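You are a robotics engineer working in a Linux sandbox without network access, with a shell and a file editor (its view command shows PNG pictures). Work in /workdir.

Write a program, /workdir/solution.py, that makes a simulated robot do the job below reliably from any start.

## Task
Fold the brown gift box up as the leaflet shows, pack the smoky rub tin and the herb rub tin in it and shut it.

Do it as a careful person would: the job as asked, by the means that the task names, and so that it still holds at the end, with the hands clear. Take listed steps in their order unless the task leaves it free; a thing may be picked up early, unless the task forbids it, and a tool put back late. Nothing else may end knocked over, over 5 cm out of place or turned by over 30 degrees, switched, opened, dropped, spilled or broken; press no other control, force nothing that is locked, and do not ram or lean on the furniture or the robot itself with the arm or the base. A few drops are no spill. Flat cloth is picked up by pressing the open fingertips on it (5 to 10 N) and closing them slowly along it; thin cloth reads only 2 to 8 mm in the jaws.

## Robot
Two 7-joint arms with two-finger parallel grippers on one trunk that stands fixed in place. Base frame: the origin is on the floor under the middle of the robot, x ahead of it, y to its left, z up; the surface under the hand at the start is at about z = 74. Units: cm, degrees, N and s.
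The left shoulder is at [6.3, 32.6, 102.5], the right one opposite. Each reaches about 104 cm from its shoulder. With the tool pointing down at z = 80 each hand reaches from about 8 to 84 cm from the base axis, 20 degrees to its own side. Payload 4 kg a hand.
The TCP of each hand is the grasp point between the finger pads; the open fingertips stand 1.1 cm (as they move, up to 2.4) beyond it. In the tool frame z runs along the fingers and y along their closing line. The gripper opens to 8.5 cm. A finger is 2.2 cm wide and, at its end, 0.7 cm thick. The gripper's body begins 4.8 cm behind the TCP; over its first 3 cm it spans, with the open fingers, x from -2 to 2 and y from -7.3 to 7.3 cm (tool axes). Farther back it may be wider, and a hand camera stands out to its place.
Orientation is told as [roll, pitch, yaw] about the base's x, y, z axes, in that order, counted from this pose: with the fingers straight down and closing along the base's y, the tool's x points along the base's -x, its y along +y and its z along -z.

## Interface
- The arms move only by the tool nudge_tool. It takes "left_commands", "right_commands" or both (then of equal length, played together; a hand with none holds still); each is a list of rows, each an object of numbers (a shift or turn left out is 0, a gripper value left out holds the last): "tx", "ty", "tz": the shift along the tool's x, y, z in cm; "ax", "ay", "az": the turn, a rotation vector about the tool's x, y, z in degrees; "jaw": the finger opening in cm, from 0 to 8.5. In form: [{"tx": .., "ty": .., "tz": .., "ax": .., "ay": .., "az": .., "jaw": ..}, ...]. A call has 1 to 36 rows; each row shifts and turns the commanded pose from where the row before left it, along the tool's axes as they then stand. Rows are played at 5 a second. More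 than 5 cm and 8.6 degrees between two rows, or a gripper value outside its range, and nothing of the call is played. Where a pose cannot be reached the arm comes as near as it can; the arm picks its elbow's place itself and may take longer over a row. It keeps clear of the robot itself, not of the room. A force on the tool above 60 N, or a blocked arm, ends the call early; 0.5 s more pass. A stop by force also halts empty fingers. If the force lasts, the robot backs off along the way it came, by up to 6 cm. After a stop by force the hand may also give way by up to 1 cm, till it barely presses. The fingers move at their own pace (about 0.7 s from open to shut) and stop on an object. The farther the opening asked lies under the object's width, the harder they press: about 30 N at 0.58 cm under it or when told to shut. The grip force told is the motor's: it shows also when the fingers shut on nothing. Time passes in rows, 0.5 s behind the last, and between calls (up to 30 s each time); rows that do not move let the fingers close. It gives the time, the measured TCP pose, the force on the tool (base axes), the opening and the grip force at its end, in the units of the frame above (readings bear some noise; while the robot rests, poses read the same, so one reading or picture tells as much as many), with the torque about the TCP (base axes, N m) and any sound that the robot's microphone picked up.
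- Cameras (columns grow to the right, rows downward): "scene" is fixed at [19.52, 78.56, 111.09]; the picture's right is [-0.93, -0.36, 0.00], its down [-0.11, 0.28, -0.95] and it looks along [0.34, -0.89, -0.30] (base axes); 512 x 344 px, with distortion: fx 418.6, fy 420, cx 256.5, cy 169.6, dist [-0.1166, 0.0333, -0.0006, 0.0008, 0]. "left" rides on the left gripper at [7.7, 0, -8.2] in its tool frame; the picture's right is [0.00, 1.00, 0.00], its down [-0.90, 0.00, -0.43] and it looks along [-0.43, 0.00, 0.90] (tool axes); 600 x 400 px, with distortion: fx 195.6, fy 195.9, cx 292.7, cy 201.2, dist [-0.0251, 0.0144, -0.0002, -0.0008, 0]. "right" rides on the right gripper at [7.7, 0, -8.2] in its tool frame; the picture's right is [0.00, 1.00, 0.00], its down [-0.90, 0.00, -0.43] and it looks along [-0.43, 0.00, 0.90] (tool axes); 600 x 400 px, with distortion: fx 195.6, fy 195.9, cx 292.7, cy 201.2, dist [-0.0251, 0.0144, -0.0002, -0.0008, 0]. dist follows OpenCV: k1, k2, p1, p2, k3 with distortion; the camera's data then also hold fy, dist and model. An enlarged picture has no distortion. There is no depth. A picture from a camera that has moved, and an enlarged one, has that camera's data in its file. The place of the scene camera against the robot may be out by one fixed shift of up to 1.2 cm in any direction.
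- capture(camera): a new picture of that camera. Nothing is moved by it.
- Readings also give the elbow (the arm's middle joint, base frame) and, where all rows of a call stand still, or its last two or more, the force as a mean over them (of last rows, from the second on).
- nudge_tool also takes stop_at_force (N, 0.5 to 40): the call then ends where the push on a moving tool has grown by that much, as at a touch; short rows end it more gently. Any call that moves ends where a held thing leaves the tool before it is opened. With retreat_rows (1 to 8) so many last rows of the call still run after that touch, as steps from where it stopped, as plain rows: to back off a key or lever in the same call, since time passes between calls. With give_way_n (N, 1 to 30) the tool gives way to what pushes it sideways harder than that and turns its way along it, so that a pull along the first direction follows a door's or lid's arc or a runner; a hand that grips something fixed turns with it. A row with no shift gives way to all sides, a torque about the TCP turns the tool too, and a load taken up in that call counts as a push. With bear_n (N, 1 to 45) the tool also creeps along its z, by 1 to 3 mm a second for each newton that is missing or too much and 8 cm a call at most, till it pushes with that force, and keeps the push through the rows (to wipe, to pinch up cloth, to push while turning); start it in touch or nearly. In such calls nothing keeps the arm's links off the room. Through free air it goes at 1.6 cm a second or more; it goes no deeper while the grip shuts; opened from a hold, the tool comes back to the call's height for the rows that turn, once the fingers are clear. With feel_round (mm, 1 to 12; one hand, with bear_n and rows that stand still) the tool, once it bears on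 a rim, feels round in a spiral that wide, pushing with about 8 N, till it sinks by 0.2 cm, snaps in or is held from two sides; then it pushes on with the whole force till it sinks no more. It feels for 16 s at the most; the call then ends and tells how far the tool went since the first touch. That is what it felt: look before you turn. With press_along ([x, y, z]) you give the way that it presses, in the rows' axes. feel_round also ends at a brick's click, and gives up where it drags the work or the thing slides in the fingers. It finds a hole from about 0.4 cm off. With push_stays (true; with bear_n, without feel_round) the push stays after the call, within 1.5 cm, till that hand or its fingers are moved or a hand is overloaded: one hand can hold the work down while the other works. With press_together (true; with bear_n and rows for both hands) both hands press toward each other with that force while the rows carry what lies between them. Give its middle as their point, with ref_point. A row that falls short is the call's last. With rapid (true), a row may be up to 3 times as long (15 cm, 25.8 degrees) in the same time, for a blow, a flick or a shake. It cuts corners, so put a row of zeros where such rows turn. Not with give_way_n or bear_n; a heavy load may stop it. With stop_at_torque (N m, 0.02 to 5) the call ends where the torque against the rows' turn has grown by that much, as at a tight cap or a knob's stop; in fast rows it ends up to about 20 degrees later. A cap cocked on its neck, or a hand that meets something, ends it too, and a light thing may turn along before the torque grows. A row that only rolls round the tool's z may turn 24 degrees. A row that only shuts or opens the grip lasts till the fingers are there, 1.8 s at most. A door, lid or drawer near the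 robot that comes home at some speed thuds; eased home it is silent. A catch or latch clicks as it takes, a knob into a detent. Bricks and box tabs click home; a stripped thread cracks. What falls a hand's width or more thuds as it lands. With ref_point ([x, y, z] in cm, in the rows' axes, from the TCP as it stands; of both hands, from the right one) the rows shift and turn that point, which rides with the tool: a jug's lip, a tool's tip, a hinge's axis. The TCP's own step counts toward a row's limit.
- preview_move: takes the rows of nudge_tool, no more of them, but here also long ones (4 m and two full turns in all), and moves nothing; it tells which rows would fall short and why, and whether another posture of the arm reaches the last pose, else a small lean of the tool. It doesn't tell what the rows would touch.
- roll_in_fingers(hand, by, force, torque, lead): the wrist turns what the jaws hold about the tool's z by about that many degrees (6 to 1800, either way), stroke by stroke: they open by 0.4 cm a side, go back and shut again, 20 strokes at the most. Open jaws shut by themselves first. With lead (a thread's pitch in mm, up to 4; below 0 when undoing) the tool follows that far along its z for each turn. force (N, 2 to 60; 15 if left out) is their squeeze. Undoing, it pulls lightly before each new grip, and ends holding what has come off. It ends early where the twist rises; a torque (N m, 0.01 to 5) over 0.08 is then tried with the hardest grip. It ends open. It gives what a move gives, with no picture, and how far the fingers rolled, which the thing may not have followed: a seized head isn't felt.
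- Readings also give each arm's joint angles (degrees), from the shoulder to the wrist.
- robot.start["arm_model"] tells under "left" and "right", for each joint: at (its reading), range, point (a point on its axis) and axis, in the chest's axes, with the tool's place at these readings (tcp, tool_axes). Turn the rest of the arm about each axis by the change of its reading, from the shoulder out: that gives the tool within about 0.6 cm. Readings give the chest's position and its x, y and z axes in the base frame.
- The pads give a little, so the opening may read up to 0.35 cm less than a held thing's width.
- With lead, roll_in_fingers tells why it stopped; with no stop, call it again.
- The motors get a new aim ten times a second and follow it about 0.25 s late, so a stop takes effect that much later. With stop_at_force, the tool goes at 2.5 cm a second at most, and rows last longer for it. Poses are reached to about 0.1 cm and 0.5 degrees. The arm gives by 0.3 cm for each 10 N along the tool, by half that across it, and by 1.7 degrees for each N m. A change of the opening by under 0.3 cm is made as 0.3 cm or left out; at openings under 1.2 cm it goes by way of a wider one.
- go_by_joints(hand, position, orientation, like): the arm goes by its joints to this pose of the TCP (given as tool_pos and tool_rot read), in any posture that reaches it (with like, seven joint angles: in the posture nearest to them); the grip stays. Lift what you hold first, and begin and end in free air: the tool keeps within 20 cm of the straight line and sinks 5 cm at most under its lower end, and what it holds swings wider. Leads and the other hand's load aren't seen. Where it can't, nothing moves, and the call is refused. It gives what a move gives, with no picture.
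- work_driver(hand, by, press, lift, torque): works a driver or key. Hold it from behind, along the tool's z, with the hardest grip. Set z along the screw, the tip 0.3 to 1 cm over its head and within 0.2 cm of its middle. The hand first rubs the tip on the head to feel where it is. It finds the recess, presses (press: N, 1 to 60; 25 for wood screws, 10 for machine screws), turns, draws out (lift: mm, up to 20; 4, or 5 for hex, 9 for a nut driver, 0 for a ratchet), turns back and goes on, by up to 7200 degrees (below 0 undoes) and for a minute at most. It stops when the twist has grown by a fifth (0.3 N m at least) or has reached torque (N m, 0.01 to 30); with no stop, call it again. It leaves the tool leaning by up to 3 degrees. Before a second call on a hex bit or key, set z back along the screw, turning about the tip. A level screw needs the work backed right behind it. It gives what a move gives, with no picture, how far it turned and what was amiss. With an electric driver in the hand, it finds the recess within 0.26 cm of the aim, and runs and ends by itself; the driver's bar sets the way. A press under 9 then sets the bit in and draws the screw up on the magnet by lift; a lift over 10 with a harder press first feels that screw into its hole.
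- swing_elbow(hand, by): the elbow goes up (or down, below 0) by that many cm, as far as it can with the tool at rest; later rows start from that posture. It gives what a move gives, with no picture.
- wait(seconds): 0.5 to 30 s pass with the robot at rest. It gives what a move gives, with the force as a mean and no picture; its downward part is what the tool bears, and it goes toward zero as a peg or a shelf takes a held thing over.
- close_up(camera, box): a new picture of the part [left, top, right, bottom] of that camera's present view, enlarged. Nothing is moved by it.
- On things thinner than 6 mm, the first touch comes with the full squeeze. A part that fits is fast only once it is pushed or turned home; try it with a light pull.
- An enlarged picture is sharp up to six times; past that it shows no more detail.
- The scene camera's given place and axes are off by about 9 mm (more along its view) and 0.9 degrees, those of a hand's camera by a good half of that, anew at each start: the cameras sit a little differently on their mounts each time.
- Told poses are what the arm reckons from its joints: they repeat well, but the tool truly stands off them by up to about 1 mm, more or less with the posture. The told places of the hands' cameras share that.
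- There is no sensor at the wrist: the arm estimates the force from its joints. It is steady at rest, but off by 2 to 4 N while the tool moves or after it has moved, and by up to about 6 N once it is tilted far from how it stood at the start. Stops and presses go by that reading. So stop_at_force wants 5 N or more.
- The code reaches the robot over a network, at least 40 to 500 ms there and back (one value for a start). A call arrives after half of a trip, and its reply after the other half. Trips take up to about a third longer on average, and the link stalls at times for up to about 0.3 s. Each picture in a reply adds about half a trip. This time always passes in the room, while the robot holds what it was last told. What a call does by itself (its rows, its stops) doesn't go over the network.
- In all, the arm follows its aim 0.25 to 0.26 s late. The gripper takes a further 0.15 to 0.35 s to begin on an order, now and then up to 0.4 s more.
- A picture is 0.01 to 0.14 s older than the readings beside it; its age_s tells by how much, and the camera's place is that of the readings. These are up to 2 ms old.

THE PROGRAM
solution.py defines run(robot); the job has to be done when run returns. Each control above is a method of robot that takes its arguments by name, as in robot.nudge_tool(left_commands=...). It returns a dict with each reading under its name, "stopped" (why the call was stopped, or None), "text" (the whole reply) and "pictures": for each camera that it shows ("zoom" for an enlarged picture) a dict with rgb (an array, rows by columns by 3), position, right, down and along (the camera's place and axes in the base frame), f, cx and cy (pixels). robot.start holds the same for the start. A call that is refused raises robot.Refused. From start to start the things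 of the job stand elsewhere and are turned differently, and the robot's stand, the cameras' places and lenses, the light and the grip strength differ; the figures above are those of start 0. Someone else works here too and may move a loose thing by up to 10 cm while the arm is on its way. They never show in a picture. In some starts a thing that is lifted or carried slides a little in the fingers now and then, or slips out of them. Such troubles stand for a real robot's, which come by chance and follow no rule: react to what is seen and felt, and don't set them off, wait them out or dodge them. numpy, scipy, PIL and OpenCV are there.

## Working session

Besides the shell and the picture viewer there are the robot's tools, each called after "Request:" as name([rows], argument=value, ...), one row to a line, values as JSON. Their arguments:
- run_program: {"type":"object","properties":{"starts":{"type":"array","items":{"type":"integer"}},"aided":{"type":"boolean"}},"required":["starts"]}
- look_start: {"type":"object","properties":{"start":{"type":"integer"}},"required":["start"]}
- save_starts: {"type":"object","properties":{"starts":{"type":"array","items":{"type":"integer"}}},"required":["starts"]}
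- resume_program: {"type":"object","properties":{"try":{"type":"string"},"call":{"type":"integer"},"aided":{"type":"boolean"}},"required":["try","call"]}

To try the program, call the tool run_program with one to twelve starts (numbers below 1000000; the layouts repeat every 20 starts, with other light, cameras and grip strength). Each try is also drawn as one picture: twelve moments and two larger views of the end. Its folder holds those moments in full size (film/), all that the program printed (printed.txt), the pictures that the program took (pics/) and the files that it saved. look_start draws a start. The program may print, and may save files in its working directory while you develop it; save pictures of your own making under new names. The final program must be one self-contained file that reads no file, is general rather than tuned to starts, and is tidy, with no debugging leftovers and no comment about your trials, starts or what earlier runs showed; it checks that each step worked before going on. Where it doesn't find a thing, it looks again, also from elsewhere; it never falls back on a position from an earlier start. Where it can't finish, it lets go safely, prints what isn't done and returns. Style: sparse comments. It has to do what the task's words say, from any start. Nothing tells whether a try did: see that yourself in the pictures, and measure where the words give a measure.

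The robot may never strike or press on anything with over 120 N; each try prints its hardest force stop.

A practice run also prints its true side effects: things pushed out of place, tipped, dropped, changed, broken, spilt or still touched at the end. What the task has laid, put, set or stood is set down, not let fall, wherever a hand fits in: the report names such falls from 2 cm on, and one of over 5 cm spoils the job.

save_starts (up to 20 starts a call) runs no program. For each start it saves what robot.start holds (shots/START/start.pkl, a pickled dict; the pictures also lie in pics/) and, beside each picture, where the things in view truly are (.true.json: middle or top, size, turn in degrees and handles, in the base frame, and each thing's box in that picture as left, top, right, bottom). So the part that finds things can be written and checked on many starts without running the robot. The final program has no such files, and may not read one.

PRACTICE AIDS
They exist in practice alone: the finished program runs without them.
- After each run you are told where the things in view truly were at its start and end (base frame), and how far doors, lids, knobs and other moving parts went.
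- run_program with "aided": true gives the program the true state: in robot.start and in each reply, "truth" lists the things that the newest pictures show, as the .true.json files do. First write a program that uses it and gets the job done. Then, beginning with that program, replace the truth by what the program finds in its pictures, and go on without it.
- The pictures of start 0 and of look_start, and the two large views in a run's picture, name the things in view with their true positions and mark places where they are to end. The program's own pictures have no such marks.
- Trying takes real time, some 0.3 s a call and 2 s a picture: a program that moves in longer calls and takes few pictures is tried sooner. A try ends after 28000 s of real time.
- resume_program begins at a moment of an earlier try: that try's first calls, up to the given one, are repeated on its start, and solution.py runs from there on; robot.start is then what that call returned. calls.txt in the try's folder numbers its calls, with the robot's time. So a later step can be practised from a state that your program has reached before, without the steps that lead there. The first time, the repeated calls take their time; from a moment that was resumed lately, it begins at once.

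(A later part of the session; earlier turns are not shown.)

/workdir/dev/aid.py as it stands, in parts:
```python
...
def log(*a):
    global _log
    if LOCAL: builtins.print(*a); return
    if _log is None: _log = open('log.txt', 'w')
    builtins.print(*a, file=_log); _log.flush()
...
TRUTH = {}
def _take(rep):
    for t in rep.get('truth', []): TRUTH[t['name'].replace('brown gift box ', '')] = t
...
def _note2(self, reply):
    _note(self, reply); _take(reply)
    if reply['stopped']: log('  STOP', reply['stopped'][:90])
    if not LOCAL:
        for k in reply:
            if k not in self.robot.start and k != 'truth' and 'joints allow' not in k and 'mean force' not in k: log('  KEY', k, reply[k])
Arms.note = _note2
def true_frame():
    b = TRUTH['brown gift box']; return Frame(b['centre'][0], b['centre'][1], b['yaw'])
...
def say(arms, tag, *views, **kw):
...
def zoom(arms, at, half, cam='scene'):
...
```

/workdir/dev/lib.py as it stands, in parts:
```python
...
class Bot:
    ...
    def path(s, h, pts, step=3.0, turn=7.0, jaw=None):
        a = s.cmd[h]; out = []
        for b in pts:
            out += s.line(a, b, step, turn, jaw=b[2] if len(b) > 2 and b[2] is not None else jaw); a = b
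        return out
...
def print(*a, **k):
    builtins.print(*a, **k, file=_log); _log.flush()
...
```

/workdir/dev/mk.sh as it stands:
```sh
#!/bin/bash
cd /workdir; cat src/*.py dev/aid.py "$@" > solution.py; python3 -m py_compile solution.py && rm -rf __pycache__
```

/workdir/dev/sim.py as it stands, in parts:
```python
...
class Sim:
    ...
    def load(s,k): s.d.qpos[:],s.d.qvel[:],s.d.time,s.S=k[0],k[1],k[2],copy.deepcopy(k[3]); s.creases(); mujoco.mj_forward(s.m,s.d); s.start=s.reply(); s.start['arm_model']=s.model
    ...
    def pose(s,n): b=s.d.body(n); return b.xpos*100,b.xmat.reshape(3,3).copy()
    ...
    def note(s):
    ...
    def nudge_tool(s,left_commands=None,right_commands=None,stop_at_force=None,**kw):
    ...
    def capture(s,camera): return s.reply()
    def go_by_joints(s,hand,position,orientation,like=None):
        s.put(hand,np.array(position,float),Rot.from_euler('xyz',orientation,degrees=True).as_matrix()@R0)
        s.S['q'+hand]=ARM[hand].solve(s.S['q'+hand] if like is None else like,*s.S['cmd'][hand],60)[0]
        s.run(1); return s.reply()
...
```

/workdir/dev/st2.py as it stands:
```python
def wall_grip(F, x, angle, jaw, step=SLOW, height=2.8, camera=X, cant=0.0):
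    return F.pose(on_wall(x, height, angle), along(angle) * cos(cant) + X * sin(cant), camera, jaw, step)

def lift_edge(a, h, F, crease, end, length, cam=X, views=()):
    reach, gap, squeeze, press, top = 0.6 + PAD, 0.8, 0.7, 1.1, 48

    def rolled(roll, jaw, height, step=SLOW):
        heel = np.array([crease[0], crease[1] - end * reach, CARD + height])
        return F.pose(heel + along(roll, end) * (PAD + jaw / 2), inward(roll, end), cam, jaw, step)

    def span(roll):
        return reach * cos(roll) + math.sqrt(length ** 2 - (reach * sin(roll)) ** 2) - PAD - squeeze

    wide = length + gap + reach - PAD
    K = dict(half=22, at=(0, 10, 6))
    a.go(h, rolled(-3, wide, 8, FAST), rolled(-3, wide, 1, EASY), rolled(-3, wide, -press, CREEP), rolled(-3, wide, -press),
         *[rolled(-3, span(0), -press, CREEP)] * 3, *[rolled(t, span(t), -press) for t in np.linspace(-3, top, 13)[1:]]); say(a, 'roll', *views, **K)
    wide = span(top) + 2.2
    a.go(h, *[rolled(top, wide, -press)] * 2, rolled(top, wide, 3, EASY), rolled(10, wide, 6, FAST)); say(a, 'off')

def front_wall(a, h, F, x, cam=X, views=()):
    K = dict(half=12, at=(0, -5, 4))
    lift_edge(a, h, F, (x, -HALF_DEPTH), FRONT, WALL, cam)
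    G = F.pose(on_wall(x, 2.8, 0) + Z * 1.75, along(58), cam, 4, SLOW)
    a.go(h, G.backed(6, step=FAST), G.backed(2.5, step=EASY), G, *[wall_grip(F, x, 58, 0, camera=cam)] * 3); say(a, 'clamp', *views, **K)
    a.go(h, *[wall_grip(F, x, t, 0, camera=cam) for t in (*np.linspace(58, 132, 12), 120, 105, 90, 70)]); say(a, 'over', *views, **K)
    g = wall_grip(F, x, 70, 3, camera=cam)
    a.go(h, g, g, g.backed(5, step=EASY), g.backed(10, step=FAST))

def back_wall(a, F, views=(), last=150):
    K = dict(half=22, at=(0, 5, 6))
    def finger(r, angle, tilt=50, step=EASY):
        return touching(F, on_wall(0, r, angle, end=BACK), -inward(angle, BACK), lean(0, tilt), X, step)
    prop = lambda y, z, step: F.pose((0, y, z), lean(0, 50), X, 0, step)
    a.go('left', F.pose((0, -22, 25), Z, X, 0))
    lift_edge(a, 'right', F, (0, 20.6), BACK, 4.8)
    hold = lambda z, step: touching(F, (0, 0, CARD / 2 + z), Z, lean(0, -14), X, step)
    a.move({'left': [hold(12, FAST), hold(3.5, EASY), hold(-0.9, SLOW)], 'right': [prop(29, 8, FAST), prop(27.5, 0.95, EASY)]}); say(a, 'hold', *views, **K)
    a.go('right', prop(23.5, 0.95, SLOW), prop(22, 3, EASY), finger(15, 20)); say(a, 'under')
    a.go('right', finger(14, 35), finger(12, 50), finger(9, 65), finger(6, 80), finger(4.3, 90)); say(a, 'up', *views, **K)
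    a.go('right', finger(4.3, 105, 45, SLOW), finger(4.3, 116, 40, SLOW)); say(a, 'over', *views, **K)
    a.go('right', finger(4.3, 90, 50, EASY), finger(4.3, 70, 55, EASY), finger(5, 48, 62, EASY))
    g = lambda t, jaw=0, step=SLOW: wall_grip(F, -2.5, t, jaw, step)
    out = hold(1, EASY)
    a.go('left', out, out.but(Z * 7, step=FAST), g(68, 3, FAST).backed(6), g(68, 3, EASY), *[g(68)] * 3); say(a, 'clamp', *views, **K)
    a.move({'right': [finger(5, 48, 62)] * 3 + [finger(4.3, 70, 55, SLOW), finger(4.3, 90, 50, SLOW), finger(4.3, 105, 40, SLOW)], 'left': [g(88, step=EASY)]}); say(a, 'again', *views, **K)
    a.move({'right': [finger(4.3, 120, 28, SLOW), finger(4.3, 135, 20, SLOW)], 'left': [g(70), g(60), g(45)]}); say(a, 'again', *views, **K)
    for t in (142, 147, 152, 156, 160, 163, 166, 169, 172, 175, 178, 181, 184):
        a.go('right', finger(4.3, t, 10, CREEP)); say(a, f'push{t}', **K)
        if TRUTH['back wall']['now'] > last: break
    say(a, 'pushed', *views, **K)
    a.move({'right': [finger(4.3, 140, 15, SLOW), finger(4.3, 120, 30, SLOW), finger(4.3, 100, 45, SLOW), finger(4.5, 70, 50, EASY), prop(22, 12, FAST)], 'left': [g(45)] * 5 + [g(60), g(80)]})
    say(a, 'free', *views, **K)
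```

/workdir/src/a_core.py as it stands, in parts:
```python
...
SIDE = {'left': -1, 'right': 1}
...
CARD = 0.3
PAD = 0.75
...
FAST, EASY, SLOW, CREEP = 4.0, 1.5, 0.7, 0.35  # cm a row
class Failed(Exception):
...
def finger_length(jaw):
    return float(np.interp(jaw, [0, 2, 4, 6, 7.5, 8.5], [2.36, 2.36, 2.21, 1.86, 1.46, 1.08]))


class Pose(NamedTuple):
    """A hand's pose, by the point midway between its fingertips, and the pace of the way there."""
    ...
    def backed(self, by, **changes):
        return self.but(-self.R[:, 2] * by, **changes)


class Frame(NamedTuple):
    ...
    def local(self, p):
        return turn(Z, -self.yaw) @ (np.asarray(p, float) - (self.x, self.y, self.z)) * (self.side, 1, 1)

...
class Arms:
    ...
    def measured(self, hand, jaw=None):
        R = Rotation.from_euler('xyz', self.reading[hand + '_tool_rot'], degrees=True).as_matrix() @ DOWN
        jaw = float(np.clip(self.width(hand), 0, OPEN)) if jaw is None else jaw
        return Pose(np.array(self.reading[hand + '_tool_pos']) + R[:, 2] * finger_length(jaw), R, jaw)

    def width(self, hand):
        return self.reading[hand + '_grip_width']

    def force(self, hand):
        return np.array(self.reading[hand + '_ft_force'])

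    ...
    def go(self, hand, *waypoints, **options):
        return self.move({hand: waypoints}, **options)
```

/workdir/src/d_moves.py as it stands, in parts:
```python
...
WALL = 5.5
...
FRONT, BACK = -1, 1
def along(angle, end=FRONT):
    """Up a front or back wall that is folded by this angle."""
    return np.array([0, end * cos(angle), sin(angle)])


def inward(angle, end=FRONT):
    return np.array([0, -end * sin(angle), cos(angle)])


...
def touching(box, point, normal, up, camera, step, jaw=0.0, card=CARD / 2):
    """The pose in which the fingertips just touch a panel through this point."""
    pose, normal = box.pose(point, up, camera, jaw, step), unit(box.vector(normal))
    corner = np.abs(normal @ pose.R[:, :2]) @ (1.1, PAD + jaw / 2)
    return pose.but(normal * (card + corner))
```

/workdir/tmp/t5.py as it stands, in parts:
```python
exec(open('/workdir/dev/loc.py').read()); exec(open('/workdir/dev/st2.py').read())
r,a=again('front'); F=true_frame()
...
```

```bash
cd /workdir; cat > dev/x2.py <<'EOF'
POSTURE = {'left': [-6, 28, -38, 80, 17, 79, 148], 'right': [-10, 33, -46, 85, 24, 72, 142]}
def home(a, h, y=26):
    a.note(a.robot.go_by_joints(hand=h, position=[48, -SIDE[h] * y, 102], orientation=[0, 0, 0], like=POSTURE[h]))
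    a.aim[h] = a.wanted[h] = a.measured(h)
def jaw_only(a, h, w):
    p = a.aim[h]
    a.note(a.robot.nudge_tool(**{h + '_commands': [{'jaw': w}]}))
    a.aim[h] = a.wanted[h] = Pose(p.tcp + p.R[:, 2] * finger_length(w), p.R, w)
def trial(a, h, F, name, crease, end, length, gap, squeeze, press, roll0, inset, x=-2.5, pics=False):
    reach = inset + PAD
    def rolled(roll, jaw, height, step=SLOW):
        heel = np.array([x, crease - end * reach, CARD + height])
        return F.pose(heel + along(roll, end) * (PAD + jaw / 2), inward(roll, end), X, jaw, step)
    wide = length + gap + inset; w = length + inset - squeeze; out = []
    def rec(tag):
        b = F.local([*TRUTH['brown gift box']['centre']])
        out.append(f"{tag}:{TRUTH[name]['now']:.1f} dy{b[1]:.1f} F{a.force(h)[1]:.0f},{a.force(h)[2]:.0f} w{a.width(h):.2f} g{a.reading[h + '_grasp_force']:.0f}")
    jaw_only(a, h, wide)
    a.go(h, rolled(roll0, wide, 2, FAST), rolled(roll0, wide, .5, EASY), rolled(roll0, wide, -press, CREEP)); rec('dn')
    a.go(h, *[rolled(roll0, w, -press, CREEP)] * 3); rec('sq')
    if pics: zoom(a, (x, crease + end * 3, 1), 3.5)
    a.go(h, *[rolled(t, w, -press) for t in np.linspace(roll0, 18, 8)[1:]]); rec('18')
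    a.go(h, *[rolled(18, wide, -press)] * 2, rolled(18, wide, 2, EASY)); rec('off')
    log((gap, squeeze, press, roll0, inset), ' | '.join(out))
    if TRUTH[name]['now'] > 0.8:
        p = lambda z, s: F.pose((x, crease + end * 1.5, CARD + z), Z, X, 5.5, s)
        a.go(h, p(3, FAST), p(-.5, EASY), p(3, FAST))
def run(robot):
    _take(robot.start); a = Arms(robot)
    home(a, 'right', 34); home(a, 'left', 20)
    _take(robot.capture(camera='scene'))
    for i, p in enumerate([(.8, .7, 1.1, -3, .6), (.8, 1.1, 1.1, -3, .6), (.8, .4, 1.1, -3, .6), (.8, 1.1, 1.1, -6, .6), (.8, 1.1, .7, -3, .6), (.8, 1.1, 1.5, -1, .6)]):
        trial(a, 'left', true_frame(), 'front wall', -5.15, FRONT, WALL, *p, pics=i == 0)
    a.go('left', true_frame().pose((0, -22, 25), Z, X, 0))
    for i, p in enumerate([(.8, .7, 1.1, -3, .6), (.8, 1.1, 1.1, -3, .6), (.8, 1.1, 1.1, -6, .6)]):
        trial(a, 'right', true_frame(), 'tuck', 20.6, BACK, 4.8, *p, x=0)
EOF
dev/mk.sh dev/x2.py; python3 - <<'EOF'
import json
d=json.load(open('/workdir/shots/9/pics/000_scene.true.json')) if __import__('os').path.exists('/workdir/shots/9/pics/000_scene.true.json') else None
import glob; print(glob.glob('/workdir/shots/9/*'), glob.glob('/workdir/shots/9/pics/*'))
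print([t['name'] for t in (d if isinstance(d,list) else d.get('things',[]))])
EOF
```

```text
['/workdir/shots/9/start.pkl', '/workdir/shots/9/pics'] ['/workdir/shots/9/pics/000_scene.png', '/workdir/shots/9/pics/000_left.json', '/workdir/shots/9/pics/000_left.png', '/workdir/shots/9/pics/000_scene.json', '/workdir/shots/9/pics/000_scene.true.json', '/workdir/shots/9/pics/000_right.true.json', '/workdir/shots/9/pics/000_right.png', '/workdir/shots/9/pics/000_left.true.json', '/workdir/shots/9/pics/000_right.json']
['brown gift box', 'smoky rub tin', 'brown gift box inside', 'herb rub tin', 'brown gift box front wall', 'brown gift box tuck flap', 'brown gift box left front ear', 'brown gift box right front ear', 'brown gift box left lid wing', 'brown gift box lid', 'brown gift box left outer wall', 'brown gift box right outer wall', 'brown gift box left wall top', 'brown gift box right wall top', 'brown gift box left inner wall', 'brown gift box right inner wall']
```

```bash
cd /workdir; sed -i "s/'tuck', 20.6/'tuck flap', 20.6/" dev/x2.py; dev/mk.sh dev/x2.py
```

```text
(no output)
```

Request:
run_program(starts=[9,29,49], aided=true)

```text
start 9: the program crashed; ended at 82 s after 37 calls; force stops 1, the hardest at 60 N; side effects: gift is still touched; gift front is still touched; picture: runs/020_start9/film.png
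truly, at the start (base frame, cm): brown gift box middle [43.1, -1.8, 74.1], turned 179.0 degrees; smoky rub tin middle [55.9, 13.4, 75.2], turned 132.0 degrees; brown gift box inside top [43.1, -2.2, 74.3], turned 179.0 degrees; herb rub tin middle [40.1, -45.0, 75.2], turned -117.0 degrees; brown gift box front wall middle [43.2, 6.0, 74.1], turned to 0.0 degrees (shut 90.0, open 0.0); brown gift box tuck flap middle [42.6, -24.8, 74.1], turned to -0.0 degrees (shut 90.0, open 0.0); brown gift box left front ear middle [53.5, 5.7, 74.1], turned to -0.0 degrees (shut 90.0, open 0.0); brown gift box right front ear middle [33.0, 6.1, 74.1], turned to -0.0 degrees (shut 90.0, open 0.0); brown gift box left lid wing middle [52.0, -17.7, 74.1], turned to 0.0 degrees (shut 90.0, open 0.0); brown gift box lid middle [42.8, -17.5, 74.1], turned to -0.0 degrees (shut 90.0, open 0.0); brown gift box left outer wall middle [54.2, -2.1, 74.1], turned to -0.0 degrees (shut 90.0, open 0.0); brown gift box right outer wall middle [32.0, -1.6, 74.1], turned to -0.0 degrees (shut 90.0, open 0.0); brown gift box left wall top middle [57.3, -2.1, 74.1], turned to -0.0 degrees (shut 90.0, open 0.0); brown gift box right wall top middle [28.9, -1.6, 74.1], turned to -0.0 degrees (shut 90.0, open 0.0); brown gift box left inner wall middle [60.3, -2.2, 74.1], turned to -0.0 degrees (shut 90.0, open 0.0); brown gift box right inner wall middle [25.9, -1.5, 74.1], turned to -0.0 degrees (shut 90.0, open 0.0)
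truly, at the end (base frame, cm): brown gift box middle [43.2, -3.3, 74.1], turned 178.0 degrees; smoky rub tin middle [55.9, 13.4, 75.2], turned 132.0 degrees; brown gift box inside top [43.2, -3.7, 74.3], turned 178.0 degrees; herb rub tin middle [40.1, -45.0, 75.2], turned -117.0 degrees; brown gift box front wall middle [43.4, 4.6, 74.6], turned to 9.6 degrees (shut 90.0, open 0.0); brown gift box left front ear middle [53.6, 4.2, 74.6], turned to 0.5 degrees (shut 90.0, open 0.0); brown gift box left outer wall middle [54.3, -3.6, 74.2], turned to 0.4 degrees (shut 90.0, open 0.0); brown gift box right front ear middle [33.2, 4.7, 74.6], turned to 0.2 degrees (shut 90.0, open 0.0); brown gift box left wall top middle [57.4, -3.6, 74.2], turned to -0.1 degrees (shut 90.0, open 0.0); brown gift box right outer wall middle [32.1, -2.9, 74.2], turned to 0.7 degrees (shut 90.0, open 0.0); brown gift box back wall middle [43.0, -11.2, 74.2], turned to 0.0 degrees (shut 90.0, open 0.0); brown gift box left inner wall middle [60.4, -3.7, 74.2], turned to -0.0 degrees (shut 90.0, open 0.0); brown gift box left back ear middle [53.2, -11.3, 74.2], turned to 0.4 degrees (shut 90.0, open 0.0); brown gift box right wall top middle [29.0, -2.9, 74.2], turned to -0.0 degrees (shut 90.0, open 0.0); brown gift box right back ear middle [32.8, -10.7, 74.2], turned to 0.3 degrees (shut 90.0, open 0.0); brown gift box right inner wall middle [26.0, -2.8, 74.3], turned to -0.0 degrees (shut 90.0, open 0.0)
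truly, parts that move: brown gift box front wall turns from 90 (shut) to 0 (open) degrees: 0 at the start, 0 to 28.8 on the way, 9.6 at the end; brown gift box tuck flap turns from 90 (shut) to 0 (open) degrees: -0 at the start, -0 to -0 on the way, -0 at the end; brown gift box left front ear turns from 90 (shut) to 0 (open) degrees: -0 at the start, -0 to 0.5 on the way, 0.5 at the end; brown gift box right front ear turns from 90 (shut) to 0 (open) degrees: -0 at the start, -0 to 0.2 on the way, 0.2 at the end; brown gift box left lid wing turns from 90 (shut) to 0 (open) degrees: 0 at the start, 0 to 0 on the way, 0 at the end; brown gift box lid turns from 90 (shut) to 0 (open) degrees: -0 at the start, -0 to -0 on the way, -0 at the end; brown gift box left outer wall turns from 90 (shut) to 0 (open) degrees: -0 at the start, -0 to 0.9 on the way, 0.4 at the end; brown gift box right outer wall turns from 90 (shut) to 0 (open) degrees: -0 at the start, -0 to 0.7 on the way, 0.7 at the end
Traceback (most recent call last):
  File "solution.py", line 294, in run
    trial(a, 'left', true_frame(), 'front wall', -5.15, FRONT, WALL, *p, pics=i == 0)
    ~~~~~^^^^^^^^^^^^^^^^^^^^^^^^^^^^^^^^^^^^^^^^^^^^^^^^^^^^^^^^^^^^^^^^^^^^^^^^^^^^
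  File "solution.py", line 281, in trial
    a.go(h, *[rolled(roll0, w, -press, CREEP)] * 3); rec('sq')
    ~~~~^^^^^^^^^^^^^^^^^^^^^^^^^^^^^^^^^^^^^^^^^^^
  File "solution.py", line 184, in go
    return self.move({hand: waypoints}, **options)
           ~~~~~~~~~^^^^^^^^^^^^^^^^^^^^^^^^^^^^^^
  File "solution.py", line 179, in move
    raise Failed('the arm was stopped: ' + stop)
<run_path>.Failed: the arm was stopped: stopped in row 5 (left hand): the force on the tool passed its limit at 60 N (the readings are from after the stop); the commanded pose is now the measured one

start 29: the program ran to its end; ended at 128 s after 60 calls; force stops 0; side effects: none; picture: runs/020_start29/film.png
truly, at the start (base frame, cm): brown gift box middle [43.1, -1.8, 74.1], turned 179.0 degrees; smoky rub tin middle [55.9, 13.4, 75.2], turned 132.0 degrees; brown gift box inside top [43.1, -2.2, 74.3], turned 179.0 degrees; herb rub tin middle [40.1, -45.0, 75.2], turned -117.0 degrees; brown gift box left front ear middle [53.5, 5.7, 74.1], turned to -0.0 degrees (shut 90.0, open 0.0); brown gift box front wall middle [43.2, 6.0, 74.1], turned to 0.0 degrees (shut 90.0, open 0.0); brown gift box left outer wall middle [54.2, -2.1, 74.1], turned to -0.0 degrees (shut 90.0, open 0.0); brown gift box left wall top middle [57.3, -2.1, 74.1], turned to -0.0 degrees (shut 90.0, open 0.0); brown gift box left inner wall middle [60.3, -2.2, 74.1], turned to -0.0 degrees (shut 90.0, open 0.0); brown gift box right front ear middle [33.0, 6.1, 74.1], turned to -0.0 degrees (shut 90.0, open 0.0); brown gift box left back ear middle [53.2, -9.8, 74.1], turned to 0.0 degrees (shut 90.0, open 0.0); brown gift box tuck flap middle [42.6, -24.8, 74.1], turned to -0.0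 degrees (shut 90.0, open 0.0); brown gift box back wall middle [42.9, -9.8, 74.1], turned to -0.0 degrees (shut 90.0, open 0.0); brown gift box right outer wall middle [32.0, -1.6, 74.1], turned to -0.0 degrees (shut 90.0, open 0.0); brown gift box lid middle [42.8, -17.5, 74.1], turned to -0.0 degrees (shut 90.0, open 0.0); brown gift box left lid wing middle [52.0, -17.7, 74.1], turned to 0.0 degrees (shut 90.0, open 0.0)
truly, at the end (base frame, cm): brown gift box middle [42.4, -2.6, 74.2], turned -180.0 degrees; smoky rub tin middle [55.9, 13.4, 75.2], turned 132.0 degrees; brown gift box inside top [42.4, -3.0, 74.3], turned -180.0 degrees; herb rub tin middle [40.1, -45.0, 75.2], turned -117.0 degrees; brown gift box tuck flap middle [42.5, -25.5, 74.4], turned to 7.2 degrees (shut 90.0, open 0.0); brown gift box lid middle [42.4, -18.2, 74.2], turned to -0.7 degrees (shut 90.0, open 0.0); brown gift box left lid wing middle [51.6, -18.2, 74.2], turned to 0.2 degrees (shut 90.0, open 0.0); brown gift box right lid wing middle [33.3, -18.3, 74.2], turned to 1.4 degrees (shut 90.0, open 0.0); brown gift box back wall middle [42.4, -10.5, 74.2], turned to -0.0 degrees (shut 90.0, open 0.0); brown gift box left back ear middle [52.6, -10.3, 74.2], turned to 0.1 degrees (shut 90.0, open 0.0); brown gift box right back ear middle [32.2, -10.4, 74.2], turned to 0.2 degrees (shut 90.0, open 0.0); brown gift box left outer wall middle [53.5, -2.5, 74.2], turned to 0.1 degrees (shut 90.0, open 0.0); brown gift box right outer wall middle [31.3, -2.6, 74.2], turned to 0.0 degrees (shut 90.0, open 0.0); brown gift box left wall top middle [56.6, -2.5, 74.2], turned to -0.1 degrees (shut 90.0, open 0.0); brown gift box right wall top middle [28.2, -2.6, 74.2], turned to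 -0.0 degrees (shut 90.0, open 0.0); brown gift box left inner wall middle [59.6, -2.5, 74.2], turned to -0.1 degrees (shut 90.0, open 0.0)
truly, parts that move: brown gift box left front ear turns from 90 (shut) to 0 (open) degrees: -0 at the start, -0 to 0.1 on the way, 0.1 at the end; brown gift box front wall turns from 90 (shut) to 0 (open) degrees: 0 at the start, 0 to 28.1 on the way, 8.7 at the end; brown gift box left outer wall turns from 90 (shut) to 0 (open) degrees: -0 at the start, -0 to 0.9 on the way, 0.1 at the end; brown gift box left wall top turns from 90 (shut) to 0 (open) degrees: -0 at the start, -0.1 to -0 on the way, -0.1 at the end; brown gift box left inner wall turns from 90 (shut) to 0 (open) degrees: -0 at the start, -0.1 to -0 on the way, -0.1 at the end; brown gift box right front ear turns from 90 (shut) to 0 (open) degrees: -0 at the start, -0 to -0 on the way, -0 at the end; brown gift box left back ear turns from 90 (shut) to 0 (open) degrees: 0 at the start, 0 to 0.1 on the way, 0.1 at the end; brown gift box tuck flap turns from 90 (shut) to 0 (open) degrees: -0 at the start, -0 to 26.5 on the way, 7.2 at the end

start 49: the program ran to its end; ended at 114 s after 60 calls; force stops 0; side effects: none; picture: runs/020_start49/film.png
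truly, at the start (base frame, cm): brown gift box middle [43.1, -1.8, 74.1], turned 179.0 degrees; smoky rub tin middle [55.9, 13.4, 75.2], turned 132.0 degrees; brown gift box inside top [43.1, -2.2, 74.3], turned 179.0 degrees; herb rub tin middle [40.1, -45.0, 75.2], turned -117.0 degrees; brown gift box tuck flap middle [42.6, -24.8, 74.1], turned to -0.0 degrees (shut 90.0, open 0.0); brown gift box left lid wing middle [52.0, -17.7, 74.1], turned to 0.0 degrees (shut 90.0, open 0.0); brown gift box lid middle [42.8, -17.5, 74.1], turned to -0.0 degrees (shut 90.0, open 0.0); brown gift box front wall middle [43.2, 6.0, 74.1], turned to 0.0 degrees (shut 90.0, open 0.0); brown gift box left front ear middle [53.5, 5.7, 74.1], turned to -0.0 degrees (shut 90.0, open 0.0); brown gift box right front ear middle [33.0, 6.1, 74.1], turned to -0.0 degrees (shut 90.0, open 0.0); brown gift box left back ear middle [53.2, -9.8, 74.1], turned to 0.0 degrees (shut 90.0, open 0.0); brown gift box right lid wing middle [33.6, -17.4, 74.1], turned to 0.0 degrees (shut 90.0, open 0.0); brown gift box back wall middle [42.9, -9.8, 74.1], turned to -0.0 degrees (shut 90.0, open 0.0); gift box leaflet middle [85.0, -22.5, 87.3], turned -95.0 degrees; brown gift box left outer wall middle [54.2, -2.1, 74.1], turned to -0.0 degrees (shut 90.0, open 0.0); brown gift box right outer wall middle [32.0, -1.6, 74.1], turned to -0.0 degrees (shut 90.0, open 0.0)
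truly, at the end (base frame, cm): brown gift box middle [42.6, -3.6, 74.2], turned -180.0 degrees; smoky rub tin middle [55.9, 13.4, 75.2], turned 132.0 degrees; brown gift box inside top [42.6, -4.0, 74.3], turned -180.0 degrees; herb rub tin middle [40.1, -45.0, 75.2], turned -117.0 degrees; brown gift box tuck flap middle [42.8, -26.6, 74.4], turned to 6.8 degrees (shut 90.0, open 0.0); brown gift box lid middle [42.7, -19.3, 74.2], turned to -0.8 degrees (shut 90.0, open 0.0); brown gift box left lid wing middle [51.9, -19.2, 74.2], turned to 0.7 degrees (shut 90.0, open 0.0); brown gift box right lid wing middle [33.5, -19.4, 74.2], turned to 0.9 degrees (shut 90.0, open 0.0); brown gift box back wall middle [42.7, -11.5, 74.2], turned to -0.0 degrees (shut 90.0, open 0.0); brown gift box left back ear middle [52.9, -11.3, 74.2], turned to 0.6 degrees (shut 90.0, open 0.0); brown gift box right back ear middle [32.4, -11.5, 74.2], turned to 0.5 degrees (shut 90.0, open 0.0); brown gift box left outer wall middle [53.7, -3.5, 74.2], turned to 0.1 degrees (shut 90.0, open 0.0); brown gift box right outer wall middle [31.5, -3.7, 74.2], turned to 0.1 degrees (shut 90.0, open 0.0); brown gift box left wall top middle [56.8, -3.5, 74.2], turned to -0.1 degrees (shut 90.0, open 0.0); brown gift box right wall top middle [28.4, -3.7, 74.2], turned to -0.1 degrees (shut 90.0, open 0.0); brown gift box left inner wall middle [59.8, -3.5, 74.2], turned to -0.1 degrees (shut 90.0, open 0.0)
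truly, parts that move: brown gift box tuck flap turns from 90 (shut) to 0 (open) degrees: -0 at the start, -0 to 25.2 on the way, 6.8 at the end; brown gift box left lid wing turns from 90 (shut) to 0 (open) degrees: 0 at the start, 0 to 0.8 on the way, 0.7 at the end; brown gift box lid turns from 90 (shut) to 0 (open) degrees: -0 at the start, -0.8 to 0.2 on the way, -0.8 at the end; brown gift box front wall turns from 90 (shut) to 0 (open) degrees: 0 at the start, 0 to 30.5 on the way, 8.9 at the end; brown gift box left front ear turns from 90 (shut) to 0 (open) degrees: -0 at the start, -0 to -0 on the way, 0 at the end; brown gift box right front ear turns from 90 (shut) to 0 (open) degrees: -0 at the start, -0 to 0.1 on the way, 0.1 at the end; brown gift box left back ear turns from 90 (shut) to 0 (open) degrees: 0 at the start, 0 to 0.6 on the way, 0.6 at the end; brown gift box right lid wing turns from 90 (shut) to 0 (open) degrees: 0 at the start, 0 to 0.9 on the way, 0.9 at the end
```

```bash
cd /workdir; for s in 9 29 49; do echo == $s; cat runs/020_start$s/log.txt | cut -c1-230; done; tail -30 runs/020_start9/calls.txt | cut -c1-200
```

```text
== 9
(0.8, 0.7, 1.1, -3, 0.6) dn:0.0 dy0.0 F3,24 w7.49 g10 | sq:0.0 dy0.0 F12,25 w6.00 g14 | 18:18.1 dy0.4 F9,13 w6.04 g10 | off:3.1 dy-0.2 F1,-1 w6.92 g0
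(0.8, 1.1, 1.1, -3, 0.6) dn:2.8 dy0.0 F6,24 w7.37 g10 | sq:3.1 dy0.5 F10,22 w5.47 g11 | 18:23.2 dy0.6 F9,20 w5.59 g14 | off:5.3 dy0.1 F0,1 w6.92 g0
(0.8, 0.4, 1.1, -3, 0.6) dn:4.8 dy0.0 F5,25 w7.41 g10 | sq:4.8 dy-0.1 F7,24 w6.19 g10 | 18:19.7 dy0.3 F4,7 w6.19 g6 | off:6.8 dy0.4 F-0,0 w6.88 g0
(0.8, 1.1, 1.1, -6, 0.6) dn:8.0 dy0.0 F5,20 w7.68 g10 | sq:10.9 dy0.7 F11,22 w5.62 g10 | 18:28.8 dy0.9 F2,16 w5.51 g10 | off:8.3 dy0.3 F1,-0 w6.92 g0
(0.8, 1.1, 0.7, -3, 0.6) dn:7.2 dy0.0 F3,18 w7.26 g7 | sq:8.0 dy0.4 F10,16 w5.40 g10 | 18:28.3 dy0.7 F5,11 w5.28 g7 | off:9.1 dy0.4 F-0,0 w6.88 g0
  STOP stopped in row 5 (left hand): the force on the tool passed its limit at 60 N (the readings
  KEY stops so far 1, the hardest at 60 N
  KEY stopped in row 5 (left hand) the force on the tool passed its limit at 60 N (the readings are from after the stop); the commanded pose is now the measured one
== 29
(0.8, 0.7, 1.1, -3, 0.6) dn:0.0 dy0.0 F3,23 w7.29 g10 | sq:0.3 dy0.2 F7,26 w5.68 g13 | 18:21.2 dy0.3 F7,18 w5.71 g13 | off:4.5 dy-0.1 F-0,-1 w6.93 g0
(0.8, 1.1, 1.1, -3, 0.6) dn:4.3 dy0.0 F5,24 w7.23 g11 | sq:4.5 dy0.4 F8,23 w5.35 g11 | 18:23.5 dy0.7 F6,16 w5.35 g14 | off:5.8 dy0.2 F0,-2 w6.93 g0
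(0.8, 0.4, 1.1, -3, 0.6) dn:5.3 dy0.0 F4,25 w7.29 g11 | sq:5.4 dy-0.2 F9,26 w5.97 g11 | 18:26.9 dy-0.1 F5,16 w6.04 g13 | off:7.6 dy-0.4 F-0,-0 w6.93 g0
  STOP stopped in row 5 (left hand): the held thing left the tool; the commanded pose is now the 
  KEY stopped in row 5 (left hand) the held thing left the tool; the commanded pose is now the measured one
(0.8, 1.1, 1.1, -6, 0.6) dn:6.9 dy-0.1 F5,22 w7.42 g12 | sq:9.2 dy0.6 F9,28 w5.28 g9 | 18:27.8 dy0.8 F6,14 w5.31 g12 | off:8.8 dy0.4 F0,-2 w6.93 g0
(0.8, 1.1, 0.7, -3, 0.6) dn:7.7 dy0.0 F3,14 w7.16 g7 | sq:9.0 dy0.4 F9,15 w5.25 g7 | 18:28.1 dy0.9 F4,11 w5.21 g6 | off:9.6 dy0.7 F-0,-2 w6.86 g0
(0.8, 1.1, 1.5, -1, 0.6) dn:8.4 dy0.0 F1,25 w7.23 g11 | sq:9.7 dy0.5 F9,26 w5.41 g16 | 18:27.5 dy0.6 F8,20 w5.45 g18 | off:8.8 dy0.0 F0,-1 w6.93 g0
(0.8, 0.7, 1.1, -3, 0.6) dn:0.1 dy0.0 F-1,25 w6.53 g10 | sq:0.0 dy0.0 F-8,26 w5.12 g18 | 18:21.8 dy-0.2 F-6,21 w5.02 g14 | off:5.0 dy0.3 F-0,0 w6.20 g0
(0.8, 1.1, 1.1, -3, 0.6) dn:4.7 dy-0.0 F-2,26 w6.47 g9 | sq:4.7 dy-0.2 F-10,25 w4.79 g19 | 18:25.0 dy-0.6 F-7,22 w4.55 g13 | off:6.9 dy-0.2 F0,1 w6.27 g0
(0.8, 1.1, 1.1, -6, 0.6) dn:6.1 dy0.0 F-8,29 w6.73 g13 | sq:6.3 dy-0.1 F-12,29 w4.55 g10 | 18:26.5 dy-0.7 F-7,20 w4.55 g13 | off:8.2 dy-0.3 F-0,-1 w6.24 g0
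== 49
(0.8, 0.7, 1.1, -3, 0.6) dn:0.0 dy0.0 F4,21 w7.32 g9 | sq:0.2 dy0.2 F8,22 w5.75 g12 | 18:20.1 dy0.5 F4,15 w5.72 g11 | off:3.8 dy0.2 F-1,-1 w6.91 g0
(0.8, 1.1, 1.1, -3, 0.6) dn:3.6 dy0.0 F5,22 w7.24 g9 | sq:4.2 dy0.4 F11,23 w5.32 g10 | 18:23.0 dy0.8 F6,15 w5.40 g12 | off:5.2 dy-0.1 F-0,0 w6.97 g0
(0.8, 0.4, 1.1, -3, 0.6) dn:4.8 dy0.0 F5,22 w7.29 g9 | sq:4.8 dy-0.0 F9,22 w5.99 g8 | 18:20.8 dy0.3 F4,5 w5.89 g5 | off:6.4 dy0.2 F0,-0 w6.97 g0
(0.8, 1.1, 1.1, -6, 0.6) dn:8.0 dy0.0 F4,19 w7.56 g10 | sq:13.8 dy0.8 F8,24 w5.32 g12 | 18:30.5 dy1.1 F2,13 w5.32 g10 | off:10.0 dy0.6 F0,-0 w6.91 g0
(0.8, 1.1, 0.7, -3, 0.6) dn:8.5 dy0.0 F2,15 w7.07 g5 | sq:8.9 dy0.7 F8,15 w5.16 g6 | 18:28.5 dy0.9 F4,10 w5.13 g5 | off:10.5 dy0.8 F0,-1 w6.91 g0
(0.8, 1.1, 1.5, -1, 0.6) dn:8.6 dy0.0 F2,24 w7.37 g11 | sq:9.3 dy0.4 F11,26 w5.56 g17 | 18:27.4 dy0.8 F5,20 w5.64 g16 | off:10.6 dy0.1 F1,-1 w6.91 g0
(0.8, 0.7, 1.1, -3, 0.6) dn:0.1 dy0.0 F-2,26 w6.64 g10 | sq:0.4 dy-0.3 F-8,28 w5.21 g19 | 18:21.7 dy-0.4 F-7,22 w5.05 g14 | off:4.7 dy0.3 F0,-1 w6.24 g0
(0.8, 1.1, 1.1, -3, 0.6) dn:4.4 dy0.0 F-2,28 w6.67 g11 | sq:4.4 dy-0.4 F-11,26 w4.97 g17 | 18:24.4 dy-0.8 F-7,22 w4.64 g14 | off:6.3 dy-0.1 F0,-0 w6.29 g0
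  STOP stopped in row 5 (right hand): the held thing left the tool; the commanded pose is now the
  KEY stopped in row 5 (right hand) the held thing left the tool; the commanded pose is now the measured one
(0.8, 1.1, 1.1, -6, 0.6) dn:5.9 dy0.0 F-4,29 w6.80 g17 | sq:6.0 dy-0.4 F-10,34 w4.64 g9 | 18:25.2 dy-0.6 F-7,24 w4.83 g18 | off:7.7 dy-0.1 F-0,-1 w6.16 g0
8 27.3 s nudge_tool
9 29.1 s nudge_tool
10 31.0 s nudge_tool
11 32.2 s nudge_tool
12 34.7 s nudge_tool
13 36.3 s nudge_tool
14 38.3 s nudge_tool
15 40.1 s nudge_tool
16 42.6 s nudge_tool
17 43.8 s nudge_tool
18 46.3 s nudge_tool
19 48.5 s nudge_tool
20 50.4 s nudge_tool
21 52.0 s nudge_tool
22 54.1 s nudge_tool
23 55.4 s nudge_tool
24 58.1 s nudge_tool
25 59.7 s nudge_tool
26 61.7 s nudge_tool
27 63.5 s nudge_tool
28 65.5 s nudge_tool
29 66.7 s nudge_tool
30 69.3 s nudge_tool
31 70.9 s nudge_tool
32 72.9 s nudge_tool
33 74.5 s nudge_tool
34 76.5 s nudge_tool
35 77.5 s nudge_tool
36 80.2 s nudge_tool
37 81.7 s nudge_tool
```

```bash
cd /workdir; python3 - <<'EOF'
s=open('dev/st2.py').read()
i=s.index('def lift_edge'); j=s.index('def front_wall')
s=s[:i]+'''def lift_edge(a, h, F, crease, end, length, cam=X, views=()):
    inset, press, top = 0.6, 1.0, 48

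    def rolled(roll, jaw, height, step=SLOW):
        heel = np.array([crease[0], crease[1] - end * (inset + PAD), CARD + height])
        return F.pose(heel + along(roll, end) * (PAD + jaw / 2), inward(roll, end), cam, jaw, step)

    wide, firm, tight = length + inset + 0.8, length + inset - 0.8, length + inset - 1.3
    K = dict(half=22, at=(0, 10, 6))
    a.go(h, rolled(-3, wide, 8, FAST), rolled(-3, wide, 3, EASY))
    a.go(h, rolled(-3, wide, 0.5, EASY), rolled(-3, wide, -press, CREEP))
    a.go(h, *[rolled(-3, firm, -press, CREEP)] * 3)
    a.go(h, *[rolled(t, firm, -press) for t in np.linspace(-3, 21, 7)[1:]]); say(a, 'roll21')
    a.go(h, *[rolled(t, tight, -press, EASY) for t in np.linspace(21, top, 7)[1:]]); say(a, 'roll', *views, **K)
    wide = tight + 2.2
    a.go(h, *[rolled(top, wide, -press, EASY)] * 2)
    a.go(h, rolled(top, wide, 3, EASY), rolled(10, wide, 6, FAST)); say(a, 'off')

'''+s[j:]
s=s.replace("""    a.go(h, G.backed(6, step=FAST), G.backed(2.5, step=EASY), G, *[wall_grip(F, x, 58, 0, camera=cam)] * 3); say(a, 'clamp', *views, **K)""","""    if TRUTH['front wall']['now'] < 15: raise Failed('front')
    a.go(h, G.backed(6, step=FAST)); a.go(h, G.backed(2.5, step=EASY), G); a.go(h, *[wall_grip(F, x, 58, 0, camera=cam)] * 4); say(a, 'clamp', *views, **K)""")
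s=s.replace("""    hold = lambda z, step: touching(F, (0, 0, CARD / 2 + z)""","""    if TRUTH['tuck flap']['now'] < 15: raise Failed('tuck')
    hold = lambda z, step: touching(F, (0, 0, CARD / 2 + z)""")
s=s.replace("""g(68, 3, FAST).backed(6), g(68, 3, EASY), *[g(68)] * 3); say""","""g(68, 3, FAST).backed(6)); a.go('left', g(68, 3, EASY)); a.go('left', *[g(68)] * 4); say""")
s=s.replace("""    a.go(h, g, g, g.backed(5""","""    a.go(h, g, g); a.go(h, g.backed(5""")
open('dev/st2.py','w').write(s)
s=open('dev/aid.py').read()
s=s.replace("if k not in self.robot.start and k != 'truth'","if k not in self.robot.start and k != 'truth' and 'stop' not in k")
open('dev/aid.py','w').write(s)
EOF
cat dev/loc.py; cat tmp/t5.py; dev/mk.sh dev/st2.py dev/st3.py dev/x1.py
```

```text
import sys,time,os,glob,pickle; sys.path.insert(0,'/workdir/dev'); os.chdir('/workdir/tmp')
from sim import Sim
LOCAL=True
for _f in sorted(glob.glob('/workdir/src/*.py'))+['/workdir/dev/aid.py']: exec(compile(open(_f).read(),_f,'exec'))
def fresh(**k):
    r=Sim(**k); TRUTH.clear(); _take(r.start); return r,Arms(r)
def keep(r,a,name): pickle.dump((r.save(),{h:tuple(a.aim[h]) for h in HANDS},r.o),open(f'/workdir/tmp/{name}.pk','wb'))
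def again(name,**k):
    s,aim,o=pickle.load(open(f'/workdir/tmp/{name}.pk','rb')); o.update(k); r=Sim(**o); r.load(s); _take(r.start); a=Arms(r)
    a.aim={h:Pose(*aim[h]) for h in HANDS}; a.wanted=dict(a.aim); return r,a
exec(open('/workdir/dev/loc.py').read()); exec(open('/workdir/dev/st2.py').read())
r,a=again('front'); F=true_frame()
back_wall(a,F,views=((90,0),)); r.sheet(); print(r.S['span']['lid']); keep(r,a,'back')
```

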